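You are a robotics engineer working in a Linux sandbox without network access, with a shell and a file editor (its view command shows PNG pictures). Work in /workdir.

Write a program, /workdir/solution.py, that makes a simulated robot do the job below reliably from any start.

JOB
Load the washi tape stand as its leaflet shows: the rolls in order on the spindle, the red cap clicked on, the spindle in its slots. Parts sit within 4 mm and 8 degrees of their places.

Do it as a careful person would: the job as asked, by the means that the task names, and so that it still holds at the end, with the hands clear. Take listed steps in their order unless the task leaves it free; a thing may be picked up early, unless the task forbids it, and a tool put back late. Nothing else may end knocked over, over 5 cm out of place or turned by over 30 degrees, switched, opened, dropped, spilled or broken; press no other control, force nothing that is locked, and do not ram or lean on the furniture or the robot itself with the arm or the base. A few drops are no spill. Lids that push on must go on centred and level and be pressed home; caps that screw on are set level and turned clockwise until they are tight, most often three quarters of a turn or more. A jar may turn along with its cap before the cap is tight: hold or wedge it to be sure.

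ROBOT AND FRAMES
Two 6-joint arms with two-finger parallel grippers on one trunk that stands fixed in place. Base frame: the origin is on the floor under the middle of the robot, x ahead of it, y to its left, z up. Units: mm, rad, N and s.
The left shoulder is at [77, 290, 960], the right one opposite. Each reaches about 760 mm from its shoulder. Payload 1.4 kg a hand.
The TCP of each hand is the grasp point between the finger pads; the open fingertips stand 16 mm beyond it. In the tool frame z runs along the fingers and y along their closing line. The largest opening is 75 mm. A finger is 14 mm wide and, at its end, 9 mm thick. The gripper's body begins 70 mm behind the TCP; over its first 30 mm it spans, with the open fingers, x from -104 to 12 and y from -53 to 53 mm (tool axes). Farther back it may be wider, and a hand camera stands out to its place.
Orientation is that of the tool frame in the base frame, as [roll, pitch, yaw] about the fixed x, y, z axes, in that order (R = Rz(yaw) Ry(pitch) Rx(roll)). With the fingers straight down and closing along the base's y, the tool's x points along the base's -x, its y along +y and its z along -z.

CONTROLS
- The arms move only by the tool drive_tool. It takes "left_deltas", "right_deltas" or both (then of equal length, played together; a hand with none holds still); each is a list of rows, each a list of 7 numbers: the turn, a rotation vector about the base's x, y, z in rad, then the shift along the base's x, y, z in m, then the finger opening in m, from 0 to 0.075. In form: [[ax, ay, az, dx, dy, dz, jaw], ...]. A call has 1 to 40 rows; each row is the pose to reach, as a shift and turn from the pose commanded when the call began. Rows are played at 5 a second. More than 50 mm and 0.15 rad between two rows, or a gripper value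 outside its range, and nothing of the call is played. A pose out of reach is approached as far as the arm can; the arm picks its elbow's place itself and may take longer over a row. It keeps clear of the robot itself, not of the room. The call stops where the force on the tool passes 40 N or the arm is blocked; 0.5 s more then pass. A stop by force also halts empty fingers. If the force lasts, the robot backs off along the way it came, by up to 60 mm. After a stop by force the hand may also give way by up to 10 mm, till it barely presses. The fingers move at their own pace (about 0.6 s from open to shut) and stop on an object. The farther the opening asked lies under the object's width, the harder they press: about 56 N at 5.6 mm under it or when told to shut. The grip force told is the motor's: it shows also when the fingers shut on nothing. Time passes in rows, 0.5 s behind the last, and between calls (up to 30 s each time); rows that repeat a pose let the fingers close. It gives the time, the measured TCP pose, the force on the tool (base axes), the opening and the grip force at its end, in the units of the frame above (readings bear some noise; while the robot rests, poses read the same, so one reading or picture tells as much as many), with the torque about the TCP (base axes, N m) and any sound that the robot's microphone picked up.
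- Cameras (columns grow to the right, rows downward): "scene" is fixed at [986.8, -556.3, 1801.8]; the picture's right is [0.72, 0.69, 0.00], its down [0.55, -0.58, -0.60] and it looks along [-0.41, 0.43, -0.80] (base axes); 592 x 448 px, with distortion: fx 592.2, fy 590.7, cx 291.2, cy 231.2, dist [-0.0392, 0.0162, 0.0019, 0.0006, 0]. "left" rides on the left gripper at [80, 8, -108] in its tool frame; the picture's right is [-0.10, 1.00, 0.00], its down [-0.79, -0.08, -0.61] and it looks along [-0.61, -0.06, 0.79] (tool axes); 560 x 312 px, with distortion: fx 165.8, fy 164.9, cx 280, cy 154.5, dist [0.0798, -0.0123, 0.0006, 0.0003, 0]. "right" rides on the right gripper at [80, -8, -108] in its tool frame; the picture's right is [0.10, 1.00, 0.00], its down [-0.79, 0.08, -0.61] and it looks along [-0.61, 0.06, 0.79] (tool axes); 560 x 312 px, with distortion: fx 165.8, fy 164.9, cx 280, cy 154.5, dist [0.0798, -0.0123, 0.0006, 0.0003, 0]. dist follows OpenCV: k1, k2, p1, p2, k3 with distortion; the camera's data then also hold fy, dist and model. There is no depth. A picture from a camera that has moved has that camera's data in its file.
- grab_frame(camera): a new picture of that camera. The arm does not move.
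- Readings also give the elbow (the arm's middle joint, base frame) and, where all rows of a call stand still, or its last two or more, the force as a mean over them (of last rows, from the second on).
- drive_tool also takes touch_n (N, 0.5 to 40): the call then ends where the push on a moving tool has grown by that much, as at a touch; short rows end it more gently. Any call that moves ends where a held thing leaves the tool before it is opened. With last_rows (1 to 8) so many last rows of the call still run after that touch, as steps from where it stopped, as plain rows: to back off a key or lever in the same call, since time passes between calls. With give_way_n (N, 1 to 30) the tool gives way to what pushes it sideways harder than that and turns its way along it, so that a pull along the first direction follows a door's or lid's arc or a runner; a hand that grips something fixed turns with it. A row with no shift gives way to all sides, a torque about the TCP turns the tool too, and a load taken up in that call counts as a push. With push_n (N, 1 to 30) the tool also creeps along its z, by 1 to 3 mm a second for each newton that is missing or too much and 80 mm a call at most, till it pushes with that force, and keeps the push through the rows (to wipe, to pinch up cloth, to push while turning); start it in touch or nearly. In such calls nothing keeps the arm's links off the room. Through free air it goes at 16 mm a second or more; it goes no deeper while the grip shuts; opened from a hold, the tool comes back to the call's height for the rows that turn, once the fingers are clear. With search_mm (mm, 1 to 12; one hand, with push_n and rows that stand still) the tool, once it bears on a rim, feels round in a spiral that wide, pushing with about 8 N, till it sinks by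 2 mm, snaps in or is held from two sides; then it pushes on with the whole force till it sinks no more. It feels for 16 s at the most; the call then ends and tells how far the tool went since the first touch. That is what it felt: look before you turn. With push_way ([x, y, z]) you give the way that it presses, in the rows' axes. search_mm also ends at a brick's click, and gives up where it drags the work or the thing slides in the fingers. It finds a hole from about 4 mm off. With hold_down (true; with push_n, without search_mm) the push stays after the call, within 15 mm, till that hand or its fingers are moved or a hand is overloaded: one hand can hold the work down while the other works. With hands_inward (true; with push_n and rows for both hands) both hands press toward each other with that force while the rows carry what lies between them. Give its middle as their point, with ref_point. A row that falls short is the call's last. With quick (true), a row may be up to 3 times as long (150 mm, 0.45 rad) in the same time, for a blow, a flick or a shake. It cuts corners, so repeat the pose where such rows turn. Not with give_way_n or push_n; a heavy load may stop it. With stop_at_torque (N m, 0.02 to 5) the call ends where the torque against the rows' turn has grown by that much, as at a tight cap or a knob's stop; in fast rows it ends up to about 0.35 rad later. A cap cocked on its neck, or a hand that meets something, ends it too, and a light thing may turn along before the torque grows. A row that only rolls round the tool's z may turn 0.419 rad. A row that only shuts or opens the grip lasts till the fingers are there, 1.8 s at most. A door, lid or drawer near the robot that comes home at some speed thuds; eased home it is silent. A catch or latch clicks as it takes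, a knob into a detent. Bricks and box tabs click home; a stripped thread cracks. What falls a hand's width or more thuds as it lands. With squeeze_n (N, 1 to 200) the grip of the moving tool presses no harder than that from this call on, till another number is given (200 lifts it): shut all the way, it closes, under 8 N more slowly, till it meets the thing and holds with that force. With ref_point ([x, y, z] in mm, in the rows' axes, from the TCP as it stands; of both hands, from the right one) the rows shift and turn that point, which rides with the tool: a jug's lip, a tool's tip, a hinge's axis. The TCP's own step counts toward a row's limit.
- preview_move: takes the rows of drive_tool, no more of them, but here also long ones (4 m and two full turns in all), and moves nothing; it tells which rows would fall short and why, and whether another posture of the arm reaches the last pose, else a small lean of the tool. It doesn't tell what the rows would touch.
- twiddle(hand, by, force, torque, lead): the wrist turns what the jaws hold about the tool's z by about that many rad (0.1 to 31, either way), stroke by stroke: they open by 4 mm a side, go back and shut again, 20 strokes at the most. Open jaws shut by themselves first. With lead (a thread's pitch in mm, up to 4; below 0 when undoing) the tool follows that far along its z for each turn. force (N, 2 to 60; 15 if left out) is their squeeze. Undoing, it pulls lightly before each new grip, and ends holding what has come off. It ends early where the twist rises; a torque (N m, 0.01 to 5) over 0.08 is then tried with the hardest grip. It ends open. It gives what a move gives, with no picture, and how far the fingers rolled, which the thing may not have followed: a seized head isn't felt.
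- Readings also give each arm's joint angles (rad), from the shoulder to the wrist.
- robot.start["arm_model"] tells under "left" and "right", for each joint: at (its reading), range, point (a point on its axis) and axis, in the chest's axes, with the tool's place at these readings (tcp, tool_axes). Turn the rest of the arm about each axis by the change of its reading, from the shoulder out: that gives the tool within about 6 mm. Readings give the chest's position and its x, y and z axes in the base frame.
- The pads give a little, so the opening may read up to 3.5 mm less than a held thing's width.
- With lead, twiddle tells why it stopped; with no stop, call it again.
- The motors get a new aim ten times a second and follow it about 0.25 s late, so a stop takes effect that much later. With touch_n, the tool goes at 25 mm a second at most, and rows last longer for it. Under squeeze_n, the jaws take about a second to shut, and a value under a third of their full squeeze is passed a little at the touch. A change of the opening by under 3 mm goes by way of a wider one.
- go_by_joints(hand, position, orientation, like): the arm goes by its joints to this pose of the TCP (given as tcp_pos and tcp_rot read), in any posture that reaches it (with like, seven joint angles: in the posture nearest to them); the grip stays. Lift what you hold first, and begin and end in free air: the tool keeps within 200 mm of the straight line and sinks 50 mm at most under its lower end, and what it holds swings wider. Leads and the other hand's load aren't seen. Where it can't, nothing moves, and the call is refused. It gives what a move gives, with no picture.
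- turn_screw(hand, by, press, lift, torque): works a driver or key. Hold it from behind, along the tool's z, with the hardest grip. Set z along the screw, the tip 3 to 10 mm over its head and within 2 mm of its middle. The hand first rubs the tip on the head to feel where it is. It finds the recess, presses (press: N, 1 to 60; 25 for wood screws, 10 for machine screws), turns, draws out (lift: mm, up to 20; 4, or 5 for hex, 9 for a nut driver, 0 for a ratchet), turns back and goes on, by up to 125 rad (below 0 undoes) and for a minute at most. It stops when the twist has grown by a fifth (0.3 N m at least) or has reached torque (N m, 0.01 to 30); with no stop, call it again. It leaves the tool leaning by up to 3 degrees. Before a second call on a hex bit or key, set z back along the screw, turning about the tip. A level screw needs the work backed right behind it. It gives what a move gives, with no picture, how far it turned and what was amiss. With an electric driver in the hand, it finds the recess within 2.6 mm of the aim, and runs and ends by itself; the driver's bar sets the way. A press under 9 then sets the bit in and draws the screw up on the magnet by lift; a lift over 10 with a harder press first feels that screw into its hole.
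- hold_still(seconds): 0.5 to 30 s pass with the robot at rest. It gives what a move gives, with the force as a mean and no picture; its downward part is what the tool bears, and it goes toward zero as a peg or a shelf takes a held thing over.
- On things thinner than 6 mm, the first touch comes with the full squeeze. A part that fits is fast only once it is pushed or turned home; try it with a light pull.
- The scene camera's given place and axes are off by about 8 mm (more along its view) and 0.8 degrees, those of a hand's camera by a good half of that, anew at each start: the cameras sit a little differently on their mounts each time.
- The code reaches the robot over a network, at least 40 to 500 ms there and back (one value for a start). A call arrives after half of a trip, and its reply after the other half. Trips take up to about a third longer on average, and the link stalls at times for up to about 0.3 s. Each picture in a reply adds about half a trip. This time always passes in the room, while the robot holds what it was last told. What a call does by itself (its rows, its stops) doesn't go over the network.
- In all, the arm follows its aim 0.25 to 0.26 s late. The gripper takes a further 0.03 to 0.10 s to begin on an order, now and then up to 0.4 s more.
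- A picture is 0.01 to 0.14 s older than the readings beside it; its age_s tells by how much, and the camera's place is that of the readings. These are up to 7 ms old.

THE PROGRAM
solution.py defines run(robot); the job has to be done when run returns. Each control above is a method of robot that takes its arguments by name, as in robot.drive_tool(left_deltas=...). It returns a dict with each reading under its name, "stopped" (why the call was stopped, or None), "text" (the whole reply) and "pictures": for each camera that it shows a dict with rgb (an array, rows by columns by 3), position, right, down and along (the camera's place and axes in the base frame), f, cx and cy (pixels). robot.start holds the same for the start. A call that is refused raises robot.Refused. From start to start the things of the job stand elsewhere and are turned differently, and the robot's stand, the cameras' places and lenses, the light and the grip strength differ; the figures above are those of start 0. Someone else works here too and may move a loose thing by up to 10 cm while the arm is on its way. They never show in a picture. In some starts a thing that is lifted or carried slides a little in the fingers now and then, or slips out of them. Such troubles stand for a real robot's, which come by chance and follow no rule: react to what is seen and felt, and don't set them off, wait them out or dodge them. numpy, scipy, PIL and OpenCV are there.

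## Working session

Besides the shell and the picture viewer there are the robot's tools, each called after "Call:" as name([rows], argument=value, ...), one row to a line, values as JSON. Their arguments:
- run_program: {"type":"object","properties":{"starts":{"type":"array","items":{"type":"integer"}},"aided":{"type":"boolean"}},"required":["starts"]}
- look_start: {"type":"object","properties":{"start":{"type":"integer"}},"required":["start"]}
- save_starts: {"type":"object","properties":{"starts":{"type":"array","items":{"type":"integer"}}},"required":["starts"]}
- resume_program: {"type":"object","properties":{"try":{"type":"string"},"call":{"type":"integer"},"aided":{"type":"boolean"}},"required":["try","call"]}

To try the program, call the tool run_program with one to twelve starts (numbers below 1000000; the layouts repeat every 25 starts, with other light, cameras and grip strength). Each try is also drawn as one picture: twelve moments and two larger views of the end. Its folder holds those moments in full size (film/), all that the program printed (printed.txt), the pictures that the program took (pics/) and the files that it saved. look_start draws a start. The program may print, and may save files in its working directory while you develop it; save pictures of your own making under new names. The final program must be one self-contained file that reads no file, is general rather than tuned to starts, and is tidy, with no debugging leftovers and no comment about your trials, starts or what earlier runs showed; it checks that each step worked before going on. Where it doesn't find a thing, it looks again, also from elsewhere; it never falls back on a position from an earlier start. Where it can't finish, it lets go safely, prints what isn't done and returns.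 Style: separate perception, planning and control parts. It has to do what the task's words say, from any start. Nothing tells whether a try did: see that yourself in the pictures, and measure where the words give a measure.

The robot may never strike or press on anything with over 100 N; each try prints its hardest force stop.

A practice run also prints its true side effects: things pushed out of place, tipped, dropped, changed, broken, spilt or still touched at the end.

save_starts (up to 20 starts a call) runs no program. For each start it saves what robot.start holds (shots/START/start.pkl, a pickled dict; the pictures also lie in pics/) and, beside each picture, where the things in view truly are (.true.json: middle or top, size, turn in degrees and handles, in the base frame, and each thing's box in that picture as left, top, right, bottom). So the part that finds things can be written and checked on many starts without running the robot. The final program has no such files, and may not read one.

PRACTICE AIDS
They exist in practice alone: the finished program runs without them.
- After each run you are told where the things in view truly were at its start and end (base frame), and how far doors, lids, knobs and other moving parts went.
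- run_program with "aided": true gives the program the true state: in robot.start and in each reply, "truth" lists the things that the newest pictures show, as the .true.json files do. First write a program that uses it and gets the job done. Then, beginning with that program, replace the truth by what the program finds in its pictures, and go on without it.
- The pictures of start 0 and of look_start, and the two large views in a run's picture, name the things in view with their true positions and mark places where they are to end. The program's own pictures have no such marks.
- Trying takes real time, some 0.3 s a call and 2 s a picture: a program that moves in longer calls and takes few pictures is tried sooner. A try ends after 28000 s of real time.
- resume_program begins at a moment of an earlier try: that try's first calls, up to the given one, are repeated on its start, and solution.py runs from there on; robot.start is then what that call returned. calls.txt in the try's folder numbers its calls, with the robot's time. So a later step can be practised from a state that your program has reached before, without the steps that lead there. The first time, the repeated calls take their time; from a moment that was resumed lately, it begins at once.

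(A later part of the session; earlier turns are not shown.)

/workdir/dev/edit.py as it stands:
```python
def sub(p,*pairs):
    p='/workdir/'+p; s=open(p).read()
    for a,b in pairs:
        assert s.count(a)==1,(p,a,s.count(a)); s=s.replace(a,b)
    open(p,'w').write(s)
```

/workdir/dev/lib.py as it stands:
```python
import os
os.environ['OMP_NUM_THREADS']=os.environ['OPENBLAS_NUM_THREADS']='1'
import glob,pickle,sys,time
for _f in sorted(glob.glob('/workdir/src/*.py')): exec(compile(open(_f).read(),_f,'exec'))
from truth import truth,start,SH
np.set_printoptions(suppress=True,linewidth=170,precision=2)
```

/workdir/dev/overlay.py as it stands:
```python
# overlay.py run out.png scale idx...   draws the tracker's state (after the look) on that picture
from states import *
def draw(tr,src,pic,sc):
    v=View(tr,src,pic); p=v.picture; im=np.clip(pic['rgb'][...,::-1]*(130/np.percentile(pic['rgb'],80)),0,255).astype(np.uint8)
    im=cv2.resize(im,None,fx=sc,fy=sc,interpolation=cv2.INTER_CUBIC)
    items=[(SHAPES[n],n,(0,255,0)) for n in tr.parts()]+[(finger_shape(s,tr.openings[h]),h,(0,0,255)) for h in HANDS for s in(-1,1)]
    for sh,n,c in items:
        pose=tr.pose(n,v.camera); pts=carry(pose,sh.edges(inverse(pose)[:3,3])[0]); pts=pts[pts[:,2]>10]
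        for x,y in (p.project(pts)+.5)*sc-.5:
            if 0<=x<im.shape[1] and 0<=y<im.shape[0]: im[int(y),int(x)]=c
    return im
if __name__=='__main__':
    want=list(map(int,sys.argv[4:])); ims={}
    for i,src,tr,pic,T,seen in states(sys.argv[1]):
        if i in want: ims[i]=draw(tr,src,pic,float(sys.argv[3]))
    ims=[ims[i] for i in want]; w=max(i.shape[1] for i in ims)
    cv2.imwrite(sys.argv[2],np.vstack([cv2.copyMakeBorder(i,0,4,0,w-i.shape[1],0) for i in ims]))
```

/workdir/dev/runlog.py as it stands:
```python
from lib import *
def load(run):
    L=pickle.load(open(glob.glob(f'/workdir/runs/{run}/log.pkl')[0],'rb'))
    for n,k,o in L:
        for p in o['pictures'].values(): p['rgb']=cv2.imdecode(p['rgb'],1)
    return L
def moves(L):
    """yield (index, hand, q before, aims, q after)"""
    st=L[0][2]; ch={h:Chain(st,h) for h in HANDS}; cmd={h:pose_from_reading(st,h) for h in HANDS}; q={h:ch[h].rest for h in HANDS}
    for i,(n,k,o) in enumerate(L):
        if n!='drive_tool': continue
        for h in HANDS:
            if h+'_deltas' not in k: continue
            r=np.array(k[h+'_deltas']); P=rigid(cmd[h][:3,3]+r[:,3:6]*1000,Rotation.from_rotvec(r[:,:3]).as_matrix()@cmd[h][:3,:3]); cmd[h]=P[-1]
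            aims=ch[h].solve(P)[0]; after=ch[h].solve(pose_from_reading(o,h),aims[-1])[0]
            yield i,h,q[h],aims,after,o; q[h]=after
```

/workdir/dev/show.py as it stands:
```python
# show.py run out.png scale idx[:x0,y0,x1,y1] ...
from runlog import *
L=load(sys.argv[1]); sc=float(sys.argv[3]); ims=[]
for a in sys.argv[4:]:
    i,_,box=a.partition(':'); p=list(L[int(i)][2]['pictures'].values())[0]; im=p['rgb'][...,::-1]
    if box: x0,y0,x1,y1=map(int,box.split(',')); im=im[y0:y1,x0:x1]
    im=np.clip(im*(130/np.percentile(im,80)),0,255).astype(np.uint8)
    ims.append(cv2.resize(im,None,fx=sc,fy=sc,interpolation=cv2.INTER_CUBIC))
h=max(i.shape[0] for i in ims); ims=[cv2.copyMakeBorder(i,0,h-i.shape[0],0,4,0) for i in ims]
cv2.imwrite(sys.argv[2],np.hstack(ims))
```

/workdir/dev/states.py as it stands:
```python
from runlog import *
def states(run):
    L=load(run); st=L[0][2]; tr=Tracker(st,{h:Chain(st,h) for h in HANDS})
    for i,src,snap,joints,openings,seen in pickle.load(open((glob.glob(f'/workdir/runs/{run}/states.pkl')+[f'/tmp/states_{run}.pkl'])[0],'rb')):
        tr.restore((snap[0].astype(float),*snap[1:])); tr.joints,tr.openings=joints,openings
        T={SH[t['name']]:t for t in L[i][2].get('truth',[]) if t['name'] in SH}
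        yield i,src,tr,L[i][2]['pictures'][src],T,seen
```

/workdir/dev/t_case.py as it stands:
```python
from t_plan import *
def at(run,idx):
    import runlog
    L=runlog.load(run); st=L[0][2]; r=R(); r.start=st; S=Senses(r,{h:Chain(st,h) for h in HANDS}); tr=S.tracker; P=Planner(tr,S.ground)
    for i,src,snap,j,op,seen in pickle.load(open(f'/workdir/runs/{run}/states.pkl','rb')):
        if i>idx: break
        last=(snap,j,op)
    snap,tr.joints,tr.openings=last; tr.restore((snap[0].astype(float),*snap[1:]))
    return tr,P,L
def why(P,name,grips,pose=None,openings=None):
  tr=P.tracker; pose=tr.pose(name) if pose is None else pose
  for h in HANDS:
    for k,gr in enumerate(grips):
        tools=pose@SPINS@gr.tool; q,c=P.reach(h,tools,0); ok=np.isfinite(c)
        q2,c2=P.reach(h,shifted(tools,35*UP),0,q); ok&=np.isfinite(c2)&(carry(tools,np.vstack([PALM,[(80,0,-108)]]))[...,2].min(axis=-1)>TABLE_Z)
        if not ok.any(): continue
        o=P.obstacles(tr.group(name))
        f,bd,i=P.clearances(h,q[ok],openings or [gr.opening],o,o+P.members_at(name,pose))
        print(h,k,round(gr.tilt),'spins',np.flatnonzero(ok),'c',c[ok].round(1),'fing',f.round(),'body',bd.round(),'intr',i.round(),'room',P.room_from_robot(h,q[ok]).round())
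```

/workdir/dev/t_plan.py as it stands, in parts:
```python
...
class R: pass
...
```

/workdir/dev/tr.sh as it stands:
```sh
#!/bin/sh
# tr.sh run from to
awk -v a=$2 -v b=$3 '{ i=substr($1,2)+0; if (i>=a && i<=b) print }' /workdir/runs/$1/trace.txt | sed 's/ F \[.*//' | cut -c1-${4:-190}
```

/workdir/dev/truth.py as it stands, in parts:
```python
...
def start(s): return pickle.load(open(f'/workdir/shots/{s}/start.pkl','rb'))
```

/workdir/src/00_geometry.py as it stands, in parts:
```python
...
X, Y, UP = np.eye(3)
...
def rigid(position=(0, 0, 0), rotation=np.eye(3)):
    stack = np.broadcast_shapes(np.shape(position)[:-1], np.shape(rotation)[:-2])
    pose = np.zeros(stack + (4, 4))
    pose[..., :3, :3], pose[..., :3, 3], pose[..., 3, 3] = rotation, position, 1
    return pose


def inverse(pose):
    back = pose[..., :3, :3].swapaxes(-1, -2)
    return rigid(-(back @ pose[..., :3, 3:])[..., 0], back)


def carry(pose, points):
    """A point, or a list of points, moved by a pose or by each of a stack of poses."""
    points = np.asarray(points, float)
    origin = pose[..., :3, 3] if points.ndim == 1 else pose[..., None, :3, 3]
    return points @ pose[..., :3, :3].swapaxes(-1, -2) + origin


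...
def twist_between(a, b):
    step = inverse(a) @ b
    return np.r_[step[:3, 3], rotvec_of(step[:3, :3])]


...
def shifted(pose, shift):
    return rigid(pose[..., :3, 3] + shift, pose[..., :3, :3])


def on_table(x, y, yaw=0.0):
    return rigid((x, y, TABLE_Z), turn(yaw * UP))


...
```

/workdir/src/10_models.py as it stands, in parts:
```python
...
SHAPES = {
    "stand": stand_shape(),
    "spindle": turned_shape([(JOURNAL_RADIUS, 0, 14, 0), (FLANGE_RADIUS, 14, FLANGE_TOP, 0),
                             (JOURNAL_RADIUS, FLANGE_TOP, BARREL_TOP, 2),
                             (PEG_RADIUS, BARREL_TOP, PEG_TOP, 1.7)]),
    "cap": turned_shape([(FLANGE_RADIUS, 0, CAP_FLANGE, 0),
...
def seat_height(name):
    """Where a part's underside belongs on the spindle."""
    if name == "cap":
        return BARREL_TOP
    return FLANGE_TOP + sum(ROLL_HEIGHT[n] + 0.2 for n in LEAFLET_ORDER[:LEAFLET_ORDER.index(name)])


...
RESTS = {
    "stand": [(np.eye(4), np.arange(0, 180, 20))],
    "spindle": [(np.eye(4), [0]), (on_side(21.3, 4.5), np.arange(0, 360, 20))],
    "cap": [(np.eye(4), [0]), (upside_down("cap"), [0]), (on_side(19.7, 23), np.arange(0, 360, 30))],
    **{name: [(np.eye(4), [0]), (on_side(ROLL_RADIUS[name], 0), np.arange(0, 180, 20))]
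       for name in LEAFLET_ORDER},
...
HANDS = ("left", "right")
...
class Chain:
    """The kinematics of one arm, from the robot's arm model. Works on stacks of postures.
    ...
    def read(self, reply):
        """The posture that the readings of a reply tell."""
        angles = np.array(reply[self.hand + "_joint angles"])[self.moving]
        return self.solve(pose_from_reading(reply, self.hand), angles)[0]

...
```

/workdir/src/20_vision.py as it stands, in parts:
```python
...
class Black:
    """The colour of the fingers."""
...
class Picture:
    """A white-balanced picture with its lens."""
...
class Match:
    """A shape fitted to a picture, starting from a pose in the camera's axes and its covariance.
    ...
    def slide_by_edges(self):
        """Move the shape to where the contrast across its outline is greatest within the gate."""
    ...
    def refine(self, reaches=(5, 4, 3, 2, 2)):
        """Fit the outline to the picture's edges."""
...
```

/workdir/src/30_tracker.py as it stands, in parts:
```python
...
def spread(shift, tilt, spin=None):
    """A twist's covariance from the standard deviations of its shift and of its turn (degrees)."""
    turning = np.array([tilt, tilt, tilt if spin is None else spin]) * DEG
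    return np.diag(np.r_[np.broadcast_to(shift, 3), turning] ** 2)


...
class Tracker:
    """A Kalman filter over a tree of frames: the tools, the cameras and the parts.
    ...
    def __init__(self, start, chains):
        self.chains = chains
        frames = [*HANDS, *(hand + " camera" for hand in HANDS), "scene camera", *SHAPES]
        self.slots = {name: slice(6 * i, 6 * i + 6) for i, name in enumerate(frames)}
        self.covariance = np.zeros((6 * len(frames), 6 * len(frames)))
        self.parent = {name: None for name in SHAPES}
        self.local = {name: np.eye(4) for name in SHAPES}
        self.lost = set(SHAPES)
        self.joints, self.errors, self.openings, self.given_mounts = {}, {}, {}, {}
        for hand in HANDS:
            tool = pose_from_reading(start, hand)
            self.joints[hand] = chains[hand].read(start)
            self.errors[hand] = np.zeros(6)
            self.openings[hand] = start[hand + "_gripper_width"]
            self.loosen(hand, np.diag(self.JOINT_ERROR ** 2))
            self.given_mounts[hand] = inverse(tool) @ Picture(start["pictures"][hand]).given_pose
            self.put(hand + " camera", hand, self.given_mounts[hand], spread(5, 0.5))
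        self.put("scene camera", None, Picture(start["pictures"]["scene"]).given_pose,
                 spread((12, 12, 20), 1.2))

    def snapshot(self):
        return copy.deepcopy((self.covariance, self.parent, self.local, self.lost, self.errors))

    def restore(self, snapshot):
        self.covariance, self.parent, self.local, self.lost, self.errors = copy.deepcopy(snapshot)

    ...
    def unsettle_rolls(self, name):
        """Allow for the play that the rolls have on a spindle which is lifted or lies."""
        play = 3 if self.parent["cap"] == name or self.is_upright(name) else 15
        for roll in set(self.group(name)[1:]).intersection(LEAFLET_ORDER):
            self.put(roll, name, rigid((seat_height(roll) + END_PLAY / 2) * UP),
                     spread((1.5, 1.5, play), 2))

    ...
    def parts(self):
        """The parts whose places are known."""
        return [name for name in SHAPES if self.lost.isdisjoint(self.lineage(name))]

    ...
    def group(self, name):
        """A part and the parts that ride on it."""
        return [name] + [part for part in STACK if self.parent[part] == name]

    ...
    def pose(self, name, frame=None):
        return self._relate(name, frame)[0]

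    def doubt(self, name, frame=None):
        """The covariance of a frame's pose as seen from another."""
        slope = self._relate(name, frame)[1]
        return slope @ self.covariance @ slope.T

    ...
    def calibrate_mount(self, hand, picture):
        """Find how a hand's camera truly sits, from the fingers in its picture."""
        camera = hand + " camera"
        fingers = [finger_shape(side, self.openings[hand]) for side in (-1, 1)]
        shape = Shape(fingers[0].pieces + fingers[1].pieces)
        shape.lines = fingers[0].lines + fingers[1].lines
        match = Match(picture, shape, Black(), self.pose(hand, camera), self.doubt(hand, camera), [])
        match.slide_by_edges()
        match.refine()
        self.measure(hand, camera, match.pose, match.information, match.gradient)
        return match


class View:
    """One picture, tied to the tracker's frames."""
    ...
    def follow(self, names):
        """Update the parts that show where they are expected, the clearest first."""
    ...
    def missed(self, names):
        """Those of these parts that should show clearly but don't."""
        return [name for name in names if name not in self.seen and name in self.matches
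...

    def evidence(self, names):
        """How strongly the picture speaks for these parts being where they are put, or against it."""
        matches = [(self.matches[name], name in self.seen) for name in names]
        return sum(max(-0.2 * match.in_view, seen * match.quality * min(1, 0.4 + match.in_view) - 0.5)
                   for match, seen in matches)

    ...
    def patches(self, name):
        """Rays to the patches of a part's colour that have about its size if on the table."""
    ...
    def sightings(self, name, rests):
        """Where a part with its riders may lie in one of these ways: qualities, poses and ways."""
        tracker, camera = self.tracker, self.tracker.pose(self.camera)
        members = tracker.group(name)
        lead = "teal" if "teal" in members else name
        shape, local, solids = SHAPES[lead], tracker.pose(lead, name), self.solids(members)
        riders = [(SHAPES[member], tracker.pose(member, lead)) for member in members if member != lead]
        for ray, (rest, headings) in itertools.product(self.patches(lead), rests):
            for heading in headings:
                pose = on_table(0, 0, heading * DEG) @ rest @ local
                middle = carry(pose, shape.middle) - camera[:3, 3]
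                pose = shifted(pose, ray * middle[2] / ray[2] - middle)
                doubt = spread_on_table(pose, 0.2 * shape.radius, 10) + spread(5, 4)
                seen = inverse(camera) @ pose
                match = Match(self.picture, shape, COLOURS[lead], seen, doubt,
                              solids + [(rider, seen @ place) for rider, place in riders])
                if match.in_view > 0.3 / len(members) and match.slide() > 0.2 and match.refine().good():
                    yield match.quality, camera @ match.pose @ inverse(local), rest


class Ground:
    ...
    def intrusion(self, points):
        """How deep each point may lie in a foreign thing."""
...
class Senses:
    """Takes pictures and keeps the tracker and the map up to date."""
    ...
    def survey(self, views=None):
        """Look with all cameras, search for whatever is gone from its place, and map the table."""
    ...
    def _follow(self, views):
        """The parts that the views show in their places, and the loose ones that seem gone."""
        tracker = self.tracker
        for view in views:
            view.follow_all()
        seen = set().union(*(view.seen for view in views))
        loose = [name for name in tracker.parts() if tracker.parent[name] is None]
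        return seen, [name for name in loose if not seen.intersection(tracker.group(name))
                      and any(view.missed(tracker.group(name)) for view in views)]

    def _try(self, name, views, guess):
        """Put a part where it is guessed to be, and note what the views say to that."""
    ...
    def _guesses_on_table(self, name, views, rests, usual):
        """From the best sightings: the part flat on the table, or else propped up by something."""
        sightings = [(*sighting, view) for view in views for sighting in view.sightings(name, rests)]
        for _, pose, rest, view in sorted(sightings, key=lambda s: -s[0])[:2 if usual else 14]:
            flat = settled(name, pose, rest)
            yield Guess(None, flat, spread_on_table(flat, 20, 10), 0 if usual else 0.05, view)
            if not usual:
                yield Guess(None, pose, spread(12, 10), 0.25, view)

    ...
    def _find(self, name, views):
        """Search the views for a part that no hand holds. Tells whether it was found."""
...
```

View /tmp/o.png

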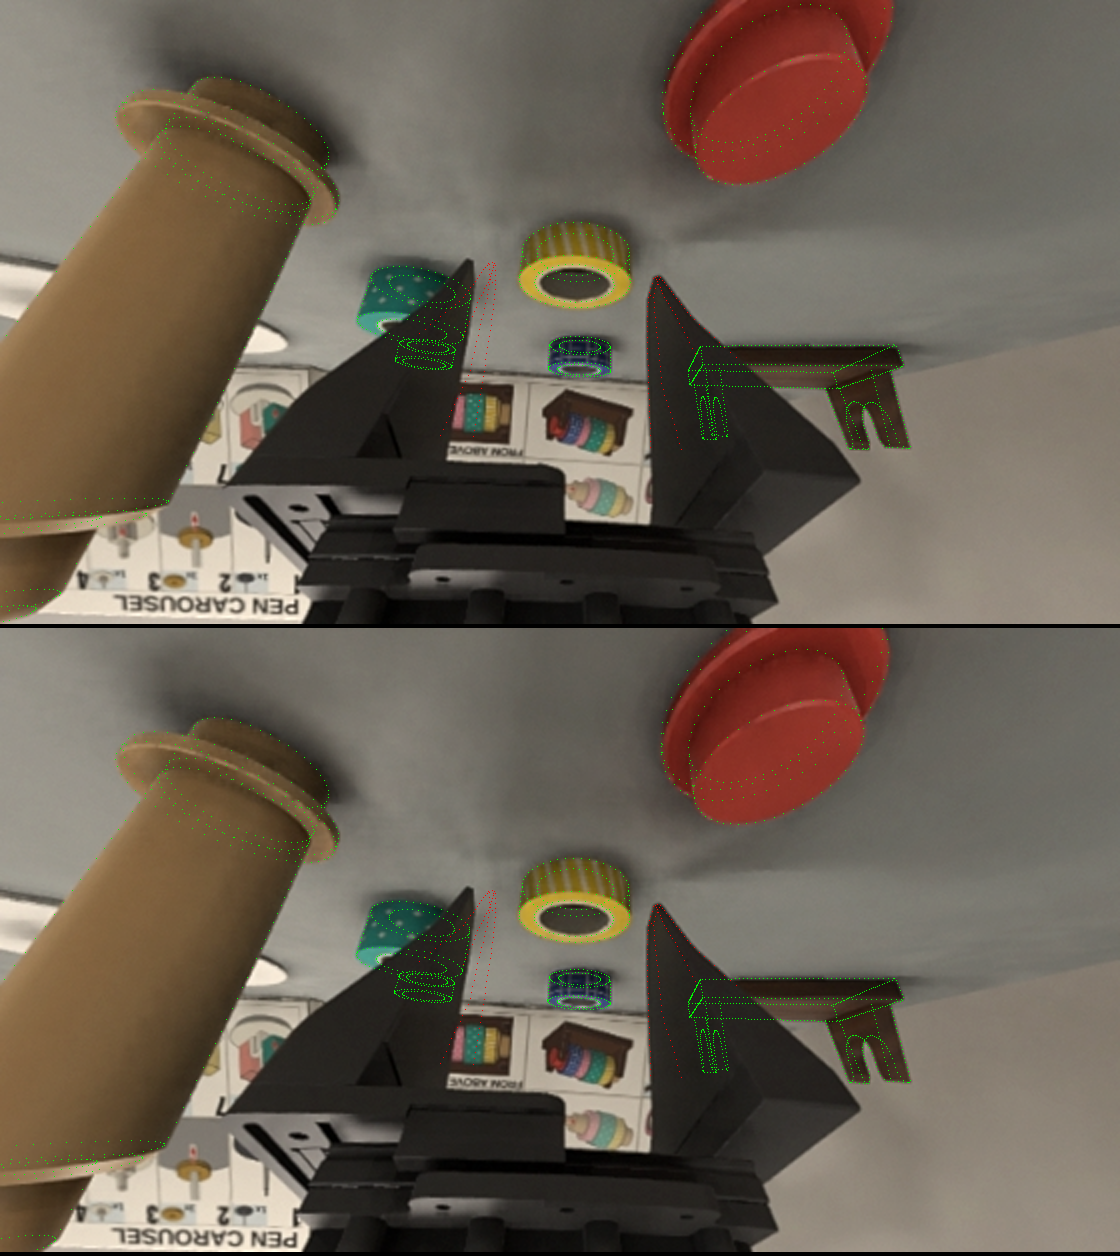

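```bash
cd /workdir/dev && ls; cat > t_mount2.py <<'EOF'
# finger calibration on all logged starts
from runlog import *
def starts():
    seen={}
    for f in sorted(glob.glob('/workdir/runs/*/log.pkl')):
        s=int(f.split('start')[1].split('/')[0]); seen[s]=f
    out={}
    for s,f in seen.items():
        try:
            o=pickle.load(open(f,'rb'))[0][2]
            for p in o['pictures'].values():
                if np.ndim(p['rgb'])<3: p['rgb']=cv2.imdecode(p['rgb'],1)
            if 'arm_model' in o and len(o['pictures'])==3: out[s]=o
        except Exception as e: print(s,e)
    for s in range(30):
        if s not in out: out[s]=start(s)
    return out
if __name__=='__main__':
    S=starts(); pickle.dump(S,open('/tmp/allstarts.pkl','wb')); print(len(S))
EOF
python3 t_mount2.py; cat > /tmp/c3.py <<'EOF'
import sys; sys.path.insert(0,'/workdir/dev')
from overlay import *
S=pickle.load(open('/tmp/allstarts.pkl','rb'))
rows=[]
for s,st in sorted(S.items()):
    tr=Tracker(st,{h:Chain(st,h) for h in HANDS})
    for h in HANDS:
        m=tr.calibrate_mount(h,Picture(st['pictures'][h]))
        rows.append((m.quality,s,h,twist_between(tr.given_mounts[h],tr.local[h+' camera'])*[1,1,1,57,57,57]))
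    if s==105:
        cv2.imwrite('/tmp/o.png',np.vstack([draw(tr,h,st['pictures'][h],2) for h in HANDS]))
for r in sorted(rows,key=lambda r:r[0])[:14]: print('%.2f'%r[0],*r[1:])
T=np.array([r[3] for r in rows]); print(T.mean(0),T.std(0),abs(T).max(0)); print(np.percentile([r[0] for r in rows],[10,50,90]))
EOF
python3 /tmp/c3.py
```

```text
a.png
a.txt
b.png
b.txt
calib0.py
calib1.py
calib2.py
calib3.py
calib4.py
calib5.py
coarse.pkl
col.py
edit.py
err1.py
err2.py
err3.py
exp_base.py
faults.py
fine.pkl
fing0.py
fing1.py
joints.py
kin.py
lagdata.py
layouts.txt
lib.py
m0.png
m12.png
m18.png
m6.png
mont2.py
montage.py
overlay.py
replay.py
runlog.py
shapes_dev.py
show.py
states.py
t1.py
t_basis.py
t_bias.py
t_cap.py
t_case.py
t_drop.py
t_err.py
t_far.py
t_feeds.py
t_gap.py
t_joint.py
t_lag.py
t_lag2.py
t_lag3.py
t_land.py
t_layin.py
t_learn.py
t_model.py
t_moved.py
t_picks.py
t_plan.py
t_plan2.py
t_probe.py
t_q.py
t_reach.py
t_search.py
t_shift.py
t_stiff.py
t_stock.py
t_survey.py
t_track.py
t_why.py
tr.sh
truth.py
wrap.py
z.png
78
0.27 113 left [ 0.06 -3.74  3.    0.68  0.18  0.54]
0.30 97 right [-3.2   1.27  1.69 -0.32 -0.23  0.08]
0.30 105 right [-5.61  2.21 -4.29 -0.38 -0.21 -0.26]
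0.31 72 right [ 0.9  -0.55  1.59  0.03  0.06 -0.24]
0.42 93 left [-8.67  0.88 -8.51 -0.04 -0.28  0.17]
0.44 83 right [ 2.63  3.84 -4.29 -0.09  0.01  0.07]
0.46 95 left [ 5.34  1.51 -7.95 -0.03  0.51 -0.29]
0.46 53 left [ 1.15  4.99  0.21 -0.46  0.27  0.13]
0.46 8 right [ 1.08  0.62 -0.89 -0.15 -0.15  0.24]
0.47 76 left [ 1.44  2.87  3.19  0.19 -0.12 -0.27]
0.47 95 right [ 1.35  4.31 -7.28 -0.38  0.24 -0.2 ]
0.47 45 left [ 1.52 -1.68 -1.35 -0.11  0.32  0.8 ]
0.48 90 left [ 0.87  2.57 -5.9   0.11  0.16 -0.08]
0.48 81 right [-1.62  2.96  3.25 -0.15 -0.28  0.31]
[-0.13  0.04  1.17 -0.04  0.09  0.03] [2.85 2.84 4.97 0.23 0.25 0.28] [ 8.73 10.35 14.01  0.7   0.76  0.8 ]
[0.48 0.56 0.61]
```

View /tmp/o.png

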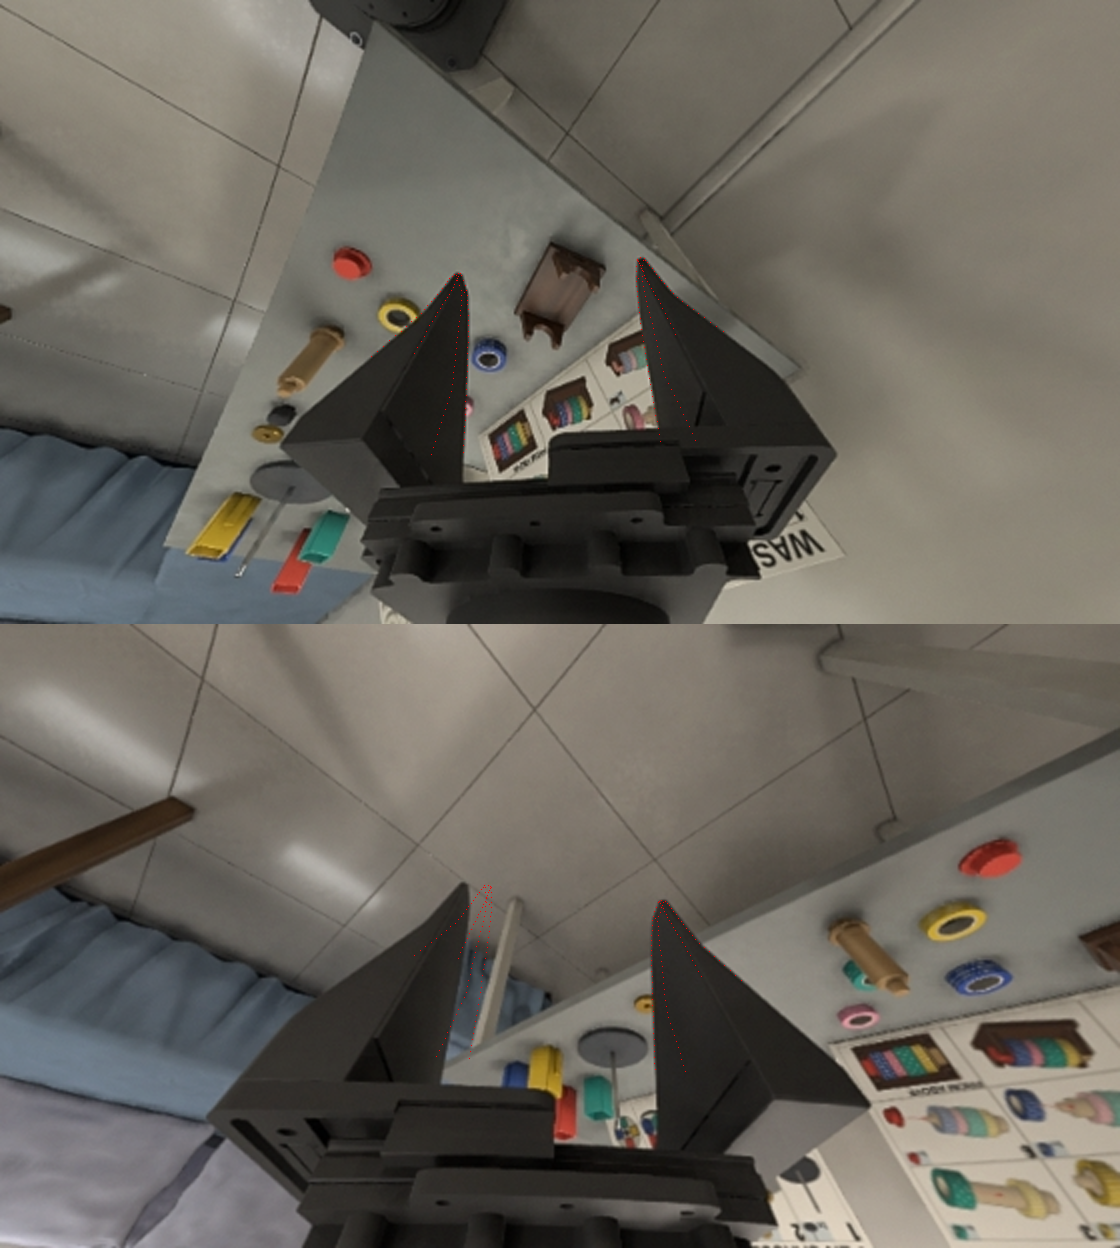

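```bash
cd /workdir && cat > /tmp/e5.py <<'EOF'
import sys; sys.path.insert(0,'/workdir/dev')
from edit import sub
sub('src/30_tracker.py',
('''        match = Match(picture, shape, Black(), self.pose(hand, camera), self.doubt(hand, camera), [])
        match.slide_by_edges()
        match.refine()
        self.measure''','''        pose, doubt = self.pose(hand, camera), self.doubt(hand, camera)
        matches = [Match(picture, shape, Black(), shifted(pose, depth * UP), doubt, [])
                   for depth in range(-28, 29, 4)]
        for match in matches:
            match.slide_by_edges()
        match = max((match.refine() for match in matches), key=lambda match: match.quality)
        self.measure'''),
('''self.given_mounts[hand], spread(5, 0.5))''','''self.given_mounts[hand], spread((4, 4, 8), 0.5))'''))
EOF
python3 /tmp/e5.py; time python3 /tmp/c3.py
```

```text
0.42 93 left [-8.23  0.92 -8.68 -0.07 -0.43  0.2 ]
0.44 83 right [ 2.58  3.81 -4.32 -0.11  0.03  0.07]
0.46 53 left [ 1.12  4.93  0.24 -0.47  0.28  0.12]
0.47 8 right [ 1.06  0.62 -0.94 -0.16 -0.14  0.23]
0.47 95 left [ 5.19  1.48 -8.03 -0.06  0.57 -0.3 ]
0.48 76 left [ 1.34  2.83  3.19  0.17 -0.08 -0.28]
0.48 45 left [ 1.55 -1.66 -1.47 -0.15  0.32  0.8 ]
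0.48 90 left [ 0.49  2.58 -6.06  0.12  0.29 -0.12]
0.48 95 right [ 1.3   4.31 -7.36 -0.39  0.26 -0.19]
0.48 26 left [ 3.42 -2.09 -1.04  0.07  0.15 -0.05]
0.49 66 right [-5.42  0.43 -4.52  0.37 -0.37 -0.  ]
0.49 81 right [-1.61  2.92  3.31 -0.15 -0.28  0.3 ]
0.49 72 left [-0.6   3.39 -7.79 -0.28  0.19 -0.01]
0.50 106 left [ 3.09  2.68 -4.17  0.15  0.44  0.33]
[-0.08 -0.    1.45 -0.04  0.09  0.03] [2.76 2.86 5.26 0.22 0.26 0.27] [ 8.57 10.3  14.09  0.7   0.78  0.8 ]
[0.51 0.57 0.62]
real	6m15.278s
user	6m25.420s
sys	0m4.299s
```

```bash
cd /workdir/dev && cat > /tmp/c4.py <<'EOF'
import sys; sys.path.insert(0,'/workdir/dev')
from overlay import *
S=pickle.load(open('/tmp/allstarts.pkl','rb'))
ims=[]
for s,h in [(93,'left'),(83,'right'),(105,'right'),(113,'left'),(97,'right'),(72,'right')]:
    st=S[s]; tr=Tracker(st,{h:Chain(st,h) for h in HANDS}); t0=time.process_time()
    m=tr.calibrate_mount(h,Picture(st['pictures'][h]))
    print(s,h,'%.2f'%m.quality,twist_between(tr.given_mounts[h],tr.local[h+' camera'])*[1,1,1,57,57,57],time.process_time()-t0)
    ims.append(draw(tr,h,st['pictures'][h],2)[220:500,300:820])
cv2.imwrite('/tmp/o.png',np.vstack([np.hstack(ims[i:i+2]) for i in (0,2,4)]))
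EOF
python3 /tmp/c4.py
```

```text
93 left 0.42 [-8.23  0.92 -8.68 -0.07 -0.43  0.2 ] 1.967913312
83 right 0.44 [ 2.58  3.81 -4.32 -0.11  0.03  0.07] 1.8775189500000007
105 right 0.61 [-0.17  1.4  13.7  -0.11 -0.31 -0.14] 1.9707332590000002
113 left 0.63 [-1.31 -6.5  12.7   0.15 -0.28 -0.1 ] 2.1895473810000006
97 right 0.60 [-0.65  0.76  9.77 -0.23 -0.31  0.21] 2.171179669999999
72 right 0.59 [ 2.56 -1.91 10.12 -0.26  0.28 -0.01] 2.6113864509999996
```

View /tmp/o.png

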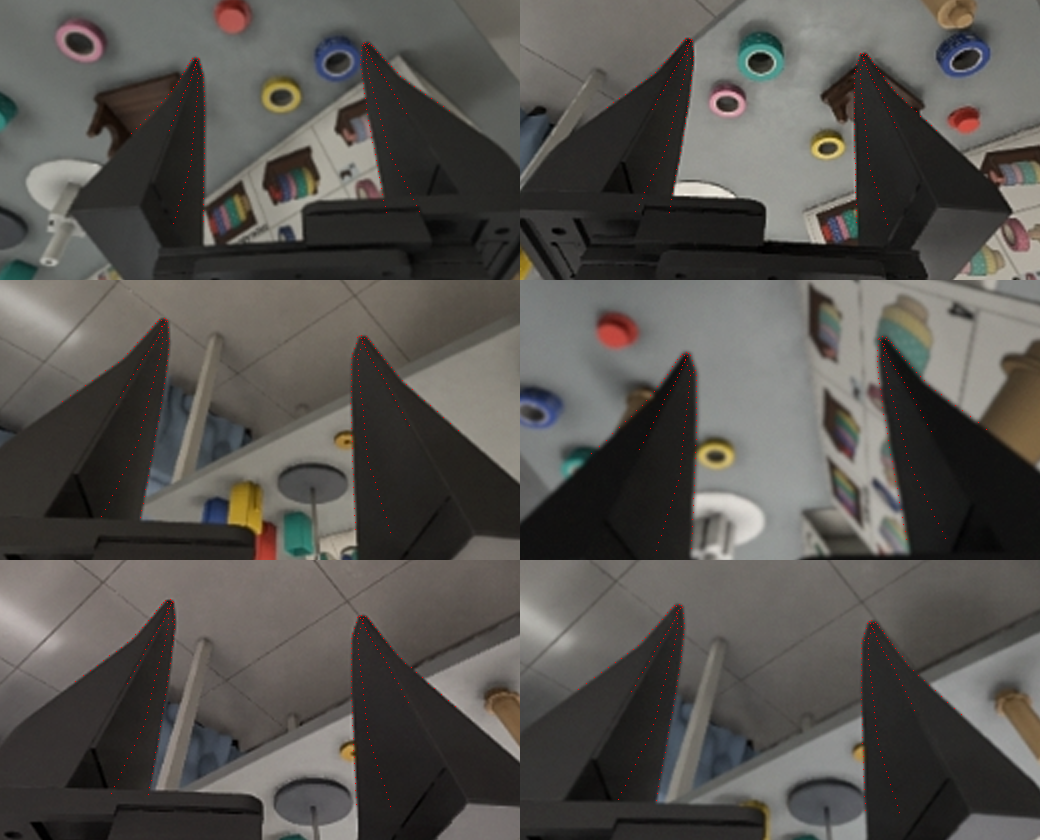

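```bash
cd /workdir && dev/tr.sh 028_start105 143 180 170; cd dev; python3 overlay.py 028_start105 /tmp/o.png 1.5 147 150
```

```text
[143]   look scene st90 sp38 ca98 ye57 te81 pi55 bl93
[143]   look left  st86 sp0!0.1 ca86 ye36 te69 pi0!0.1
[143]   look right st82 sp37 ca94 ye88 te80 pi84 bl69
[143] SURVEY st(459, 272, 760) sp(500, -48, 783) ca(404, 20, 738) lost 
[143] PLAN cap pick 0.5 right 20 [404.  20. 730.] [404.  20. 730.] 
[144]   travel right 2 [404.  16. 796.] miss [-1.3 -1.5  0.8] [-0.4  0.1 -0.5]
[145]   look right st37 ca99!1.0 bl1!0.2
[145]   find cap True [412.  23. 730.] tilt 0
[146]   settle miss [ 0.5 -0.4  0.7] [ 0.2 -0.1  0.2]
[147]   retry right ['cap']
[147]   look right st19!0.5 sp5!0.1 ca98 te0!0.1 bl1!0.4
[147]   find stand False [460. 272. 730.] tilt 1
[147]   find spindle True [715. 492. 759.] tilt 105
[147] SETBACK the spindle moved
[149]   glide miss [0.6 0.  3.5] [ 0.1 -0.2 -0. ]
[152]   look scene st81!0.1 sp0!0.3 ca97 ye0!0.7 te0!0.8 pi0!0.6 bl4!1.0
[152]   retry left ['cap', 'stand']
[152]   look left  st84 sp16!0.5 ca89 ye12!0.9 te13!0.9 pi0!0.6 bl0!0.7
[152]   retry right ['cap', 'pink', 'stand', 'teal', 'yellow']
[152]   look right st40 sp5!0.3 ca99 ye36 te49 pi38 bl32!1.0
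[152] SURVEY st(460, 273, 760) sp(736, 436, 742)/106 ca(405, 21, 739) lost 
[152] PLAN spindle pick inf left -60 [710. 480. 757.] [710. 480. 757.] 
[152] SETBACK no way found to take the spindle to its place
[156]   look scene st85 sp0!0.3 ca98 ye0!0.7 te0!0.8 pi0!0.6 bl17!1.0
[156]   retry left ['cap', 'stand']
[156]   look left  st83 sp14!0.4 ca90 ye12!0.7 te17!0.6 pi0!0.5 bl0!0.7
[156]   look right st40 sp4!0.3 ca99 ye77 te71 pi82 bl31!1.0
[156] SURVEY st(460, 273, 761) sp(736, 434, 743)/106 ca(405, 20, 739) lost 
[157]   travel right 2 [ 246. -315. 1019.] miss [5.8 0.1 4.1] [-0.2 -2.6  0. ]
[158]   travel left 2 [ 242.  315. 1014.] miss [ 2.3 -0.1 -1.3] [0.1 0.1 0. ]
[161]   look scene st91 sp0!0.3 ca98 ye0!0.7 te0!0.8 pi0!0.6 bl15!1.0
[161]   retry left ['cap', 'stand']
[161]   look left  st87 sp15!0.4 ca79 ye15!0.7 te18!0.6 pi0!0.5 bl0!0.7
[161]   look right st83 ca94
[161]   find spindle False [710. 479. 758.] tilt 106
[161]   find spindle False [710. 479. 758.] tilt 106
[161]   find spindle False [710. 479. 758.] tilt 106
[161]   find spindle False [710. 479. 758.] tilt 106
[161]   find spindle False [710. 479. 758.] tilt 106
[161] SURVEY st(460, 273, 761) ca(405, 21, 738) lost {'spindle'}
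[162]   travel right 2 [ 248. -316. 1013.] miss [ 8.1 -0.6 -1.6] [-0.4 -1.4  0. ]
[165]   look scene st91 ca98
[165]   look left  st86 ca87
[165]   look right st81 ca0!0.1
[165]   find spindle False [710. 479. 758.] tilt 106
[165]   find spindle False [710. 479. 758.] tilt 106
[165]   find spindle False [710. 479. 758.] tilt 106
[165]   find spindle False [710. 479. 758.] tilt 106
[165]   find spindle False [710. 479. 758.] tilt 106
[165] SURVEY st(460, 273, 761) ca(405, 21, 739) lost {'spindle'}
[166]   travel left 2 [399.   0. 928.] miss [-0.9  0.1 -2.4] [ 0.2 -0.  -0.3]
[169]   look scene st87 ca98
[169]   look left  ca99
[169]   look right st83 ca59
[169]   find spindle False [710. 479. 758.] tilt 106
[169]   find spindle False [710. 479. 758.] tilt 106
[169]   find spindle False [710. 479. 758.] tilt 106
[169]   find spindle False [710. 479. 758.] tilt 106
[169]   find spindle False [710. 479. 758.] tilt 106
[169] SURVEY st(459, 273, 761) ca(405, 21, 739) lost {'spindle'}
[170]   travel left 2 [ 238.  314. 1017.] miss [-2.4 -1.1  2.4] [-0.1 -0.5 -0. ]
[171]   travel right 2 [399.  -0. 928.] miss [-1.1 -0.2 -2.2] [-0.2  0.3 -0.1]
[174]   look scene st77 ca98
[174]   look left  st86 ca89
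[174]   look right st93 ca97
[174]   find spindle False [710. 479. 758.] tilt 106
[174]   find spindle False [710. 479. 758.] tilt 106
[174]   find spindle False [710. 479. 758.] tilt 106
[174]   find spindle False [710. 479. 758.] tilt 106
[174]   find spindle False [710. 479. 758.] tilt 106
[174] SURVEY st(459, 273, 761) ca(405, 21, 738) lost {'spindle'}
[175]   travel right 2 [ 249. -316. 1018.] miss [ 8.9 -1.   2.8] [-0.2 -3.1 -0.2]
[176]   travel left 2 [428. 300. 927.] miss [-2.4  0.  -2.7] [ 0.2  0.2 -0.3]
[179]   look scene st90 ca98
[179]   look left  st93 ca94
[179]   look right st82 ca87
[179]   find spindle True [503. -47. 730.] tilt 0
[179] SURVEY st(459, 273, 761) sp(502, -46, 783) ca(405, 21, 738) lost 
[179] PLAN cap pick 0.8 right 20 [405.  21. 730.] [405.  21. 730.] 
[180]   travel left 2 [ 239.  314. 1018.] miss [-0.9 -0.8  2.9] [-0.2 -0.7  0.2]
```

View /tmp/o.png

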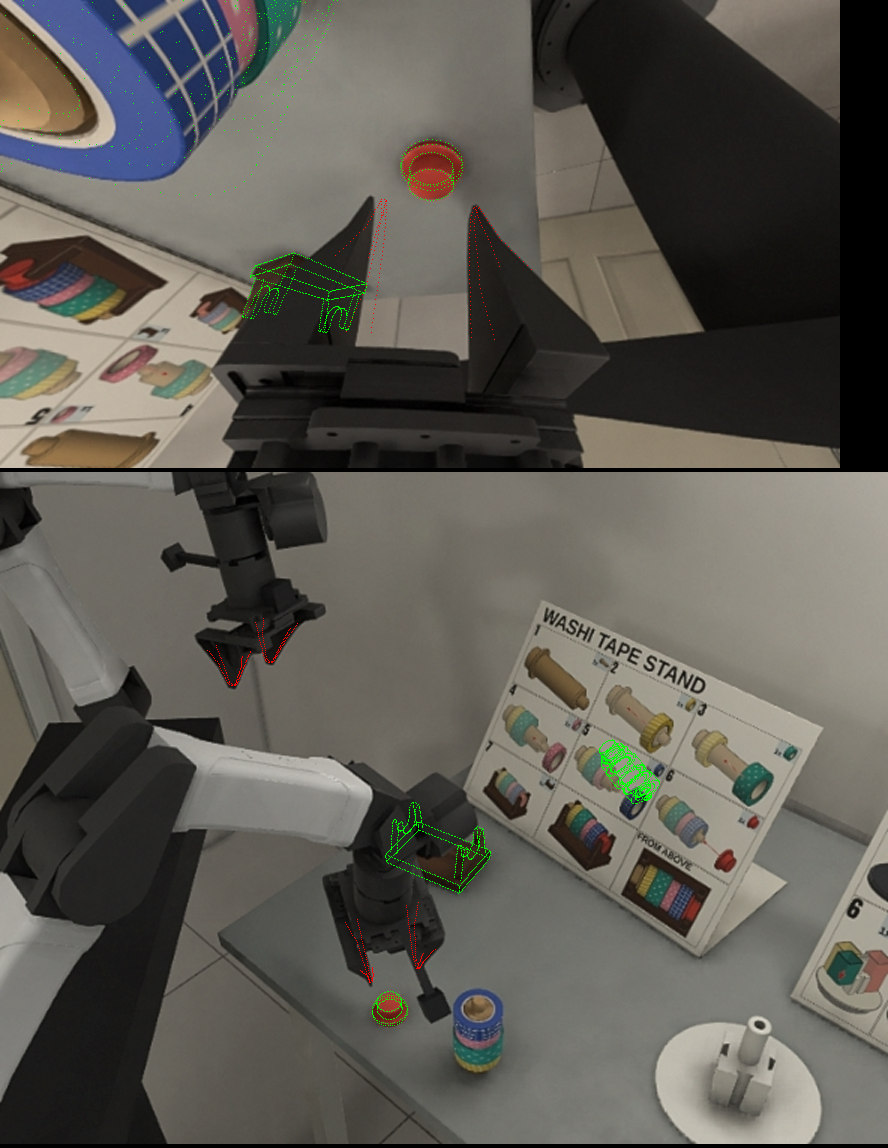

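```bash
cd /workdir && cat > /tmp/e6.py <<'EOF'
import sys; sys.path.insert(0,'/workdir/dev')
from edit import sub
sub('src/30_tracker.py',
('''        tracker, camera = self.tracker, self.tracker.pose(self.camera)
        members = tracker.group(name)
        lead = "teal" if "teal" in members else name
        shape, local, solids = SHAPES[lead], tracker.pose(lead, name), self.solids(members)
        riders = [(SHAPES[member], tracker.pose(member, lead)) for member in members if member != lead]
''','''        camera, members = self.tracker.pose(self.camera), self.tracker.group(name)
        seats = {name: np.eye(4), **{rider: rigid(seat_height(rider) * UP) for rider in members[1:]}}
        lead = "teal" if "teal" in members else name
        shape, local, solids = SHAPES[lead], seats[lead], self.solids(members)
        riders = [(SHAPES[member], inverse(local) @ seats[member]) for member in members if member != lead]
'''),
('''        seen = set().union(*(view.seen for view in views))
        loose = [name for name in tracker.parts() if tracker.parent[name] is None]
        return seen, [name for name in loose if not seen.intersection(tracker.group(name))
                      and any(view.missed(tracker.group(name)) for view in views)]
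''','''        gone = [name for name in tracker.parts() if tracker.parent[name] is None
                and sum(view.vote(tracker.group(name)) for view in views) < 0]
        seen = set().union(*(view.seen for view in views))
        return seen.difference(*map(tracker.group, gone)), gone
'''),
('''    def evidence(self, names):
''','''    def vote(self, names):
        """1 if any of these parts shows in its place, else -1 if one of them should, else 0."""
        return 1 if self.seen.intersection(names) else -bool(self.missed(names))

    def evidence(self, names):
'''),
('''        """From the best sightings: the part flat on the table, or else propped up by something."""
        sightings = [(*sighting, view) for view in views for sighting in view.sightings(name, rests)]
''','''        """From the best sightings: the part flat on the table, or else propped up by something.
        A sighting deep inside a foreign thing is a drawing on a leaflet."""
        sightings = [(quality, pose, rest, view) for view in views
                     for quality, pose, rest in view.sightings(name, rests)
                     if self.ground.intrusion(carry(pose, SHAPES[name].middle)) < 80]
'''))
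EOF
python3 /tmp/e6.py; cat dev/t_search.py | head -50; cat > /tmp/c5.py <<'EOF'
import sys; sys.path.insert(0,'/workdir/dev')
from t_case import *
import runlog
run='028_start105'
L=runlog.load(run); r=R(); r.start=L[0][2]; S=Senses(r,{h:Chain(r.start,h) for h in HANDS}); tr=S.tracker
ST=pickle.load(open(f'/workdir/runs/{run}/states.pkl','rb'))
def put(idx):
    i,src,snap,j,op,seen=[s for s in ST if s[0]==idx][-1]; tr.joints,tr.openings=dict(j),dict(op); tr.restore((snap[0].astype(float),*snap[1:]))
def views(*ii): return [View(tr,*list(L[i][2]['pictures'].items())[0]) for i in ii]
def say(t): print(t,{n:tr.pose(n)[:3,3].round() for n in tr.parts() if tr.parent[n] is None},tr.lost,tr.group('spindle'),'%.0f'%(time.time()-t0))
t0=time.time(); put(147); v=views(147); print(S._follow(v)); print(S._find('spindle',v)); say('147')
for ii in((150,151,152),(154,155,156),(159,160,161),(163,164,165),(167,168,169),(172,173,174)):
    t0=time.time(); put(ii[0]); S.survey(views(*ii)); say(ii)
print(S.ground.intrusion(np.array([[736,436,742.]])))
EOF
python3 /tmp/c5.py
```

```text
from lib import *
for s in map(int,sys.argv[1:]):
    st=start(s); T=truth(s); t0=time.time()
    tr=Tracker(st,{h:Chain(st,h) for h in HANDS})
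    for h in HANDS: tr.calibrate_mount(h,Picture(st['pictures'][h]))
    o=''
    for c in ('scene','left','right'):
        v=View(tr,c,st['pictures'][c]); o+=' |'
        for n in SHAPES:
            S=v.search(n)
            good=[q for q,p in S if np.linalg.norm(p[:2,3]-T[n]['centre'][:2])<45]
            bad=[(q,p) for q,p in S if np.linalg.norm(p[:2,3]-T[n]['centre'][:2])>=45]
            o+=f" {n[:2]}{max(good+[0])*100:.0f}"+''.join(f"!{q*100:.0f}({p[0,3]:.0f},{p[1,3]:.0f})" for q,p in bad if q>.4)
    print(s,o,'%.1fs'%(time.time()-t0),flush=True)
({'cap'}, ['stand', 'spindle'])
False
147 {'stand': array([460., 272., 730.]), 'spindle': array([501., -49., 730.]), 'cap': array([412.,  23., 730.])} set() ['spindle', 'yellow', 'teal', 'pink', 'blue'] 7
(150, 151, 152) {'stand': array([460., 273., 730.]), 'cap': array([406.,  21., 730.])} {'spindle'} ['spindle', 'yellow', 'teal', 'pink', 'blue'] 33
(154, 155, 156) {'stand': array([460., 273., 730.]), 'cap': array([405.,  21., 730.])} {'spindle'} ['spindle', 'yellow', 'teal', 'pink', 'blue'] 30
(159, 160, 161) {'stand': array([460., 273., 730.]), 'spindle': array([501., -46., 730.]), 'cap': array([405.,  21., 730.])} set() ['spindle', 'yellow', 'teal', 'pink', 'blue'] 4
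(163, 164, 165) {'stand': array([460., 273., 730.]), 'cap': array([405.,  21., 730.])} {'spindle'} ['spindle', 'yellow', 'teal', 'pink', 'blue'] 17
(167, 168, 169) {'stand': array([460., 273., 730.]), 'cap': array([405.,  21., 730.])} {'spindle'} ['spindle', 'yellow', 'teal', 'pink', 'blue'] 25
(172, 173, 174) {'stand': array([460., 273., 730.]), 'cap': array([405.,  21., 730.])} {'spindle'} ['spindle', 'yellow', 'teal', 'pink', 'blue'] 22
[268.]
```

```bash
cd /workdir && cat > /tmp/c6.py <<'EOF'
exec(open('/tmp/c5.py').read().split("t0=time.time(); put(147)")[0])
put(163); V=views(163,164,165)
for v in V:
    print(v.source,[r.round(2) for r in v.patches('teal')])
    for q,p,rest in v.sightings('spindle',RESTS['spindle'][:1]): print('  sight',round(q,2),p[:3,3].round())
before=tr.snapshot()
for v in V:
  for g in list(S._guesses_on_table('spindle',[v],RESTS['spindle'][:1],True)):
    S._try('spindle',V,g); print(v.source,g.pose[:3,3].round(),'ev %.2f q %.2f'%(g.evidence,g.quality),[(w.source,[f"{n[:2]}{w.matches[n].quality:.2f}/{w.matches[n].in_view:.1f}{'' if n in w.seen else '!'}" for n in tr.group('spindle')]) for w in V]); tr.restore(before)
# direct
tr.put('spindle',None,on_table(501,-46),spread(3,1)); tr.unsettle_rolls('spindle')
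for v in V:
    v.follow(tr.group('spindle')); print(v.source,[f"{n[:2]}{v.matches[n].quality:.2f}/{v.matches[n].in_view:.1f}{'' if n in v.seen else '!'}" for n in tr.group('spindle')])
EOF
python3 /tmp/c6.py; cd dev; python3 show.py 028_start105 /tmp/o.png 1 163 164
```

```text
scene [array([ 0.09,  0.83, -0.56]), array([ 0.17,  0.79, -0.59]), array([ 0.25,  0.74, -0.62]), array([ 0.15,  0.75, -0.64]), array([ 0.23,  0.69, -0.69]), array([ 0.03,  0.57, -0.82])]
left [array([ 0.85,  0.08, -0.52]), array([ 0.51, -0.66, -0.55])]
right [array([ 0.56,  0.57, -0.6 ]), array([ 0.65,  0.65, -0.39])]
scene ['sp0.45/0.3', 'ye0.45/0.3', 'te0.73/0.6', 'pi0.49/0.4', 'bl0.92/1.0']
left ['sp0.30/0.2!', 'ye0.58/0.6', 'te0.71/0.7', 'pi0.56/0.5', 'bl0.69/0.8']
right ['sp0.38/0.2', 'ye0.36/0.7', 'te0.56/0.7', 'pi0.46/0.6', 'bl0.67/1.0']
```

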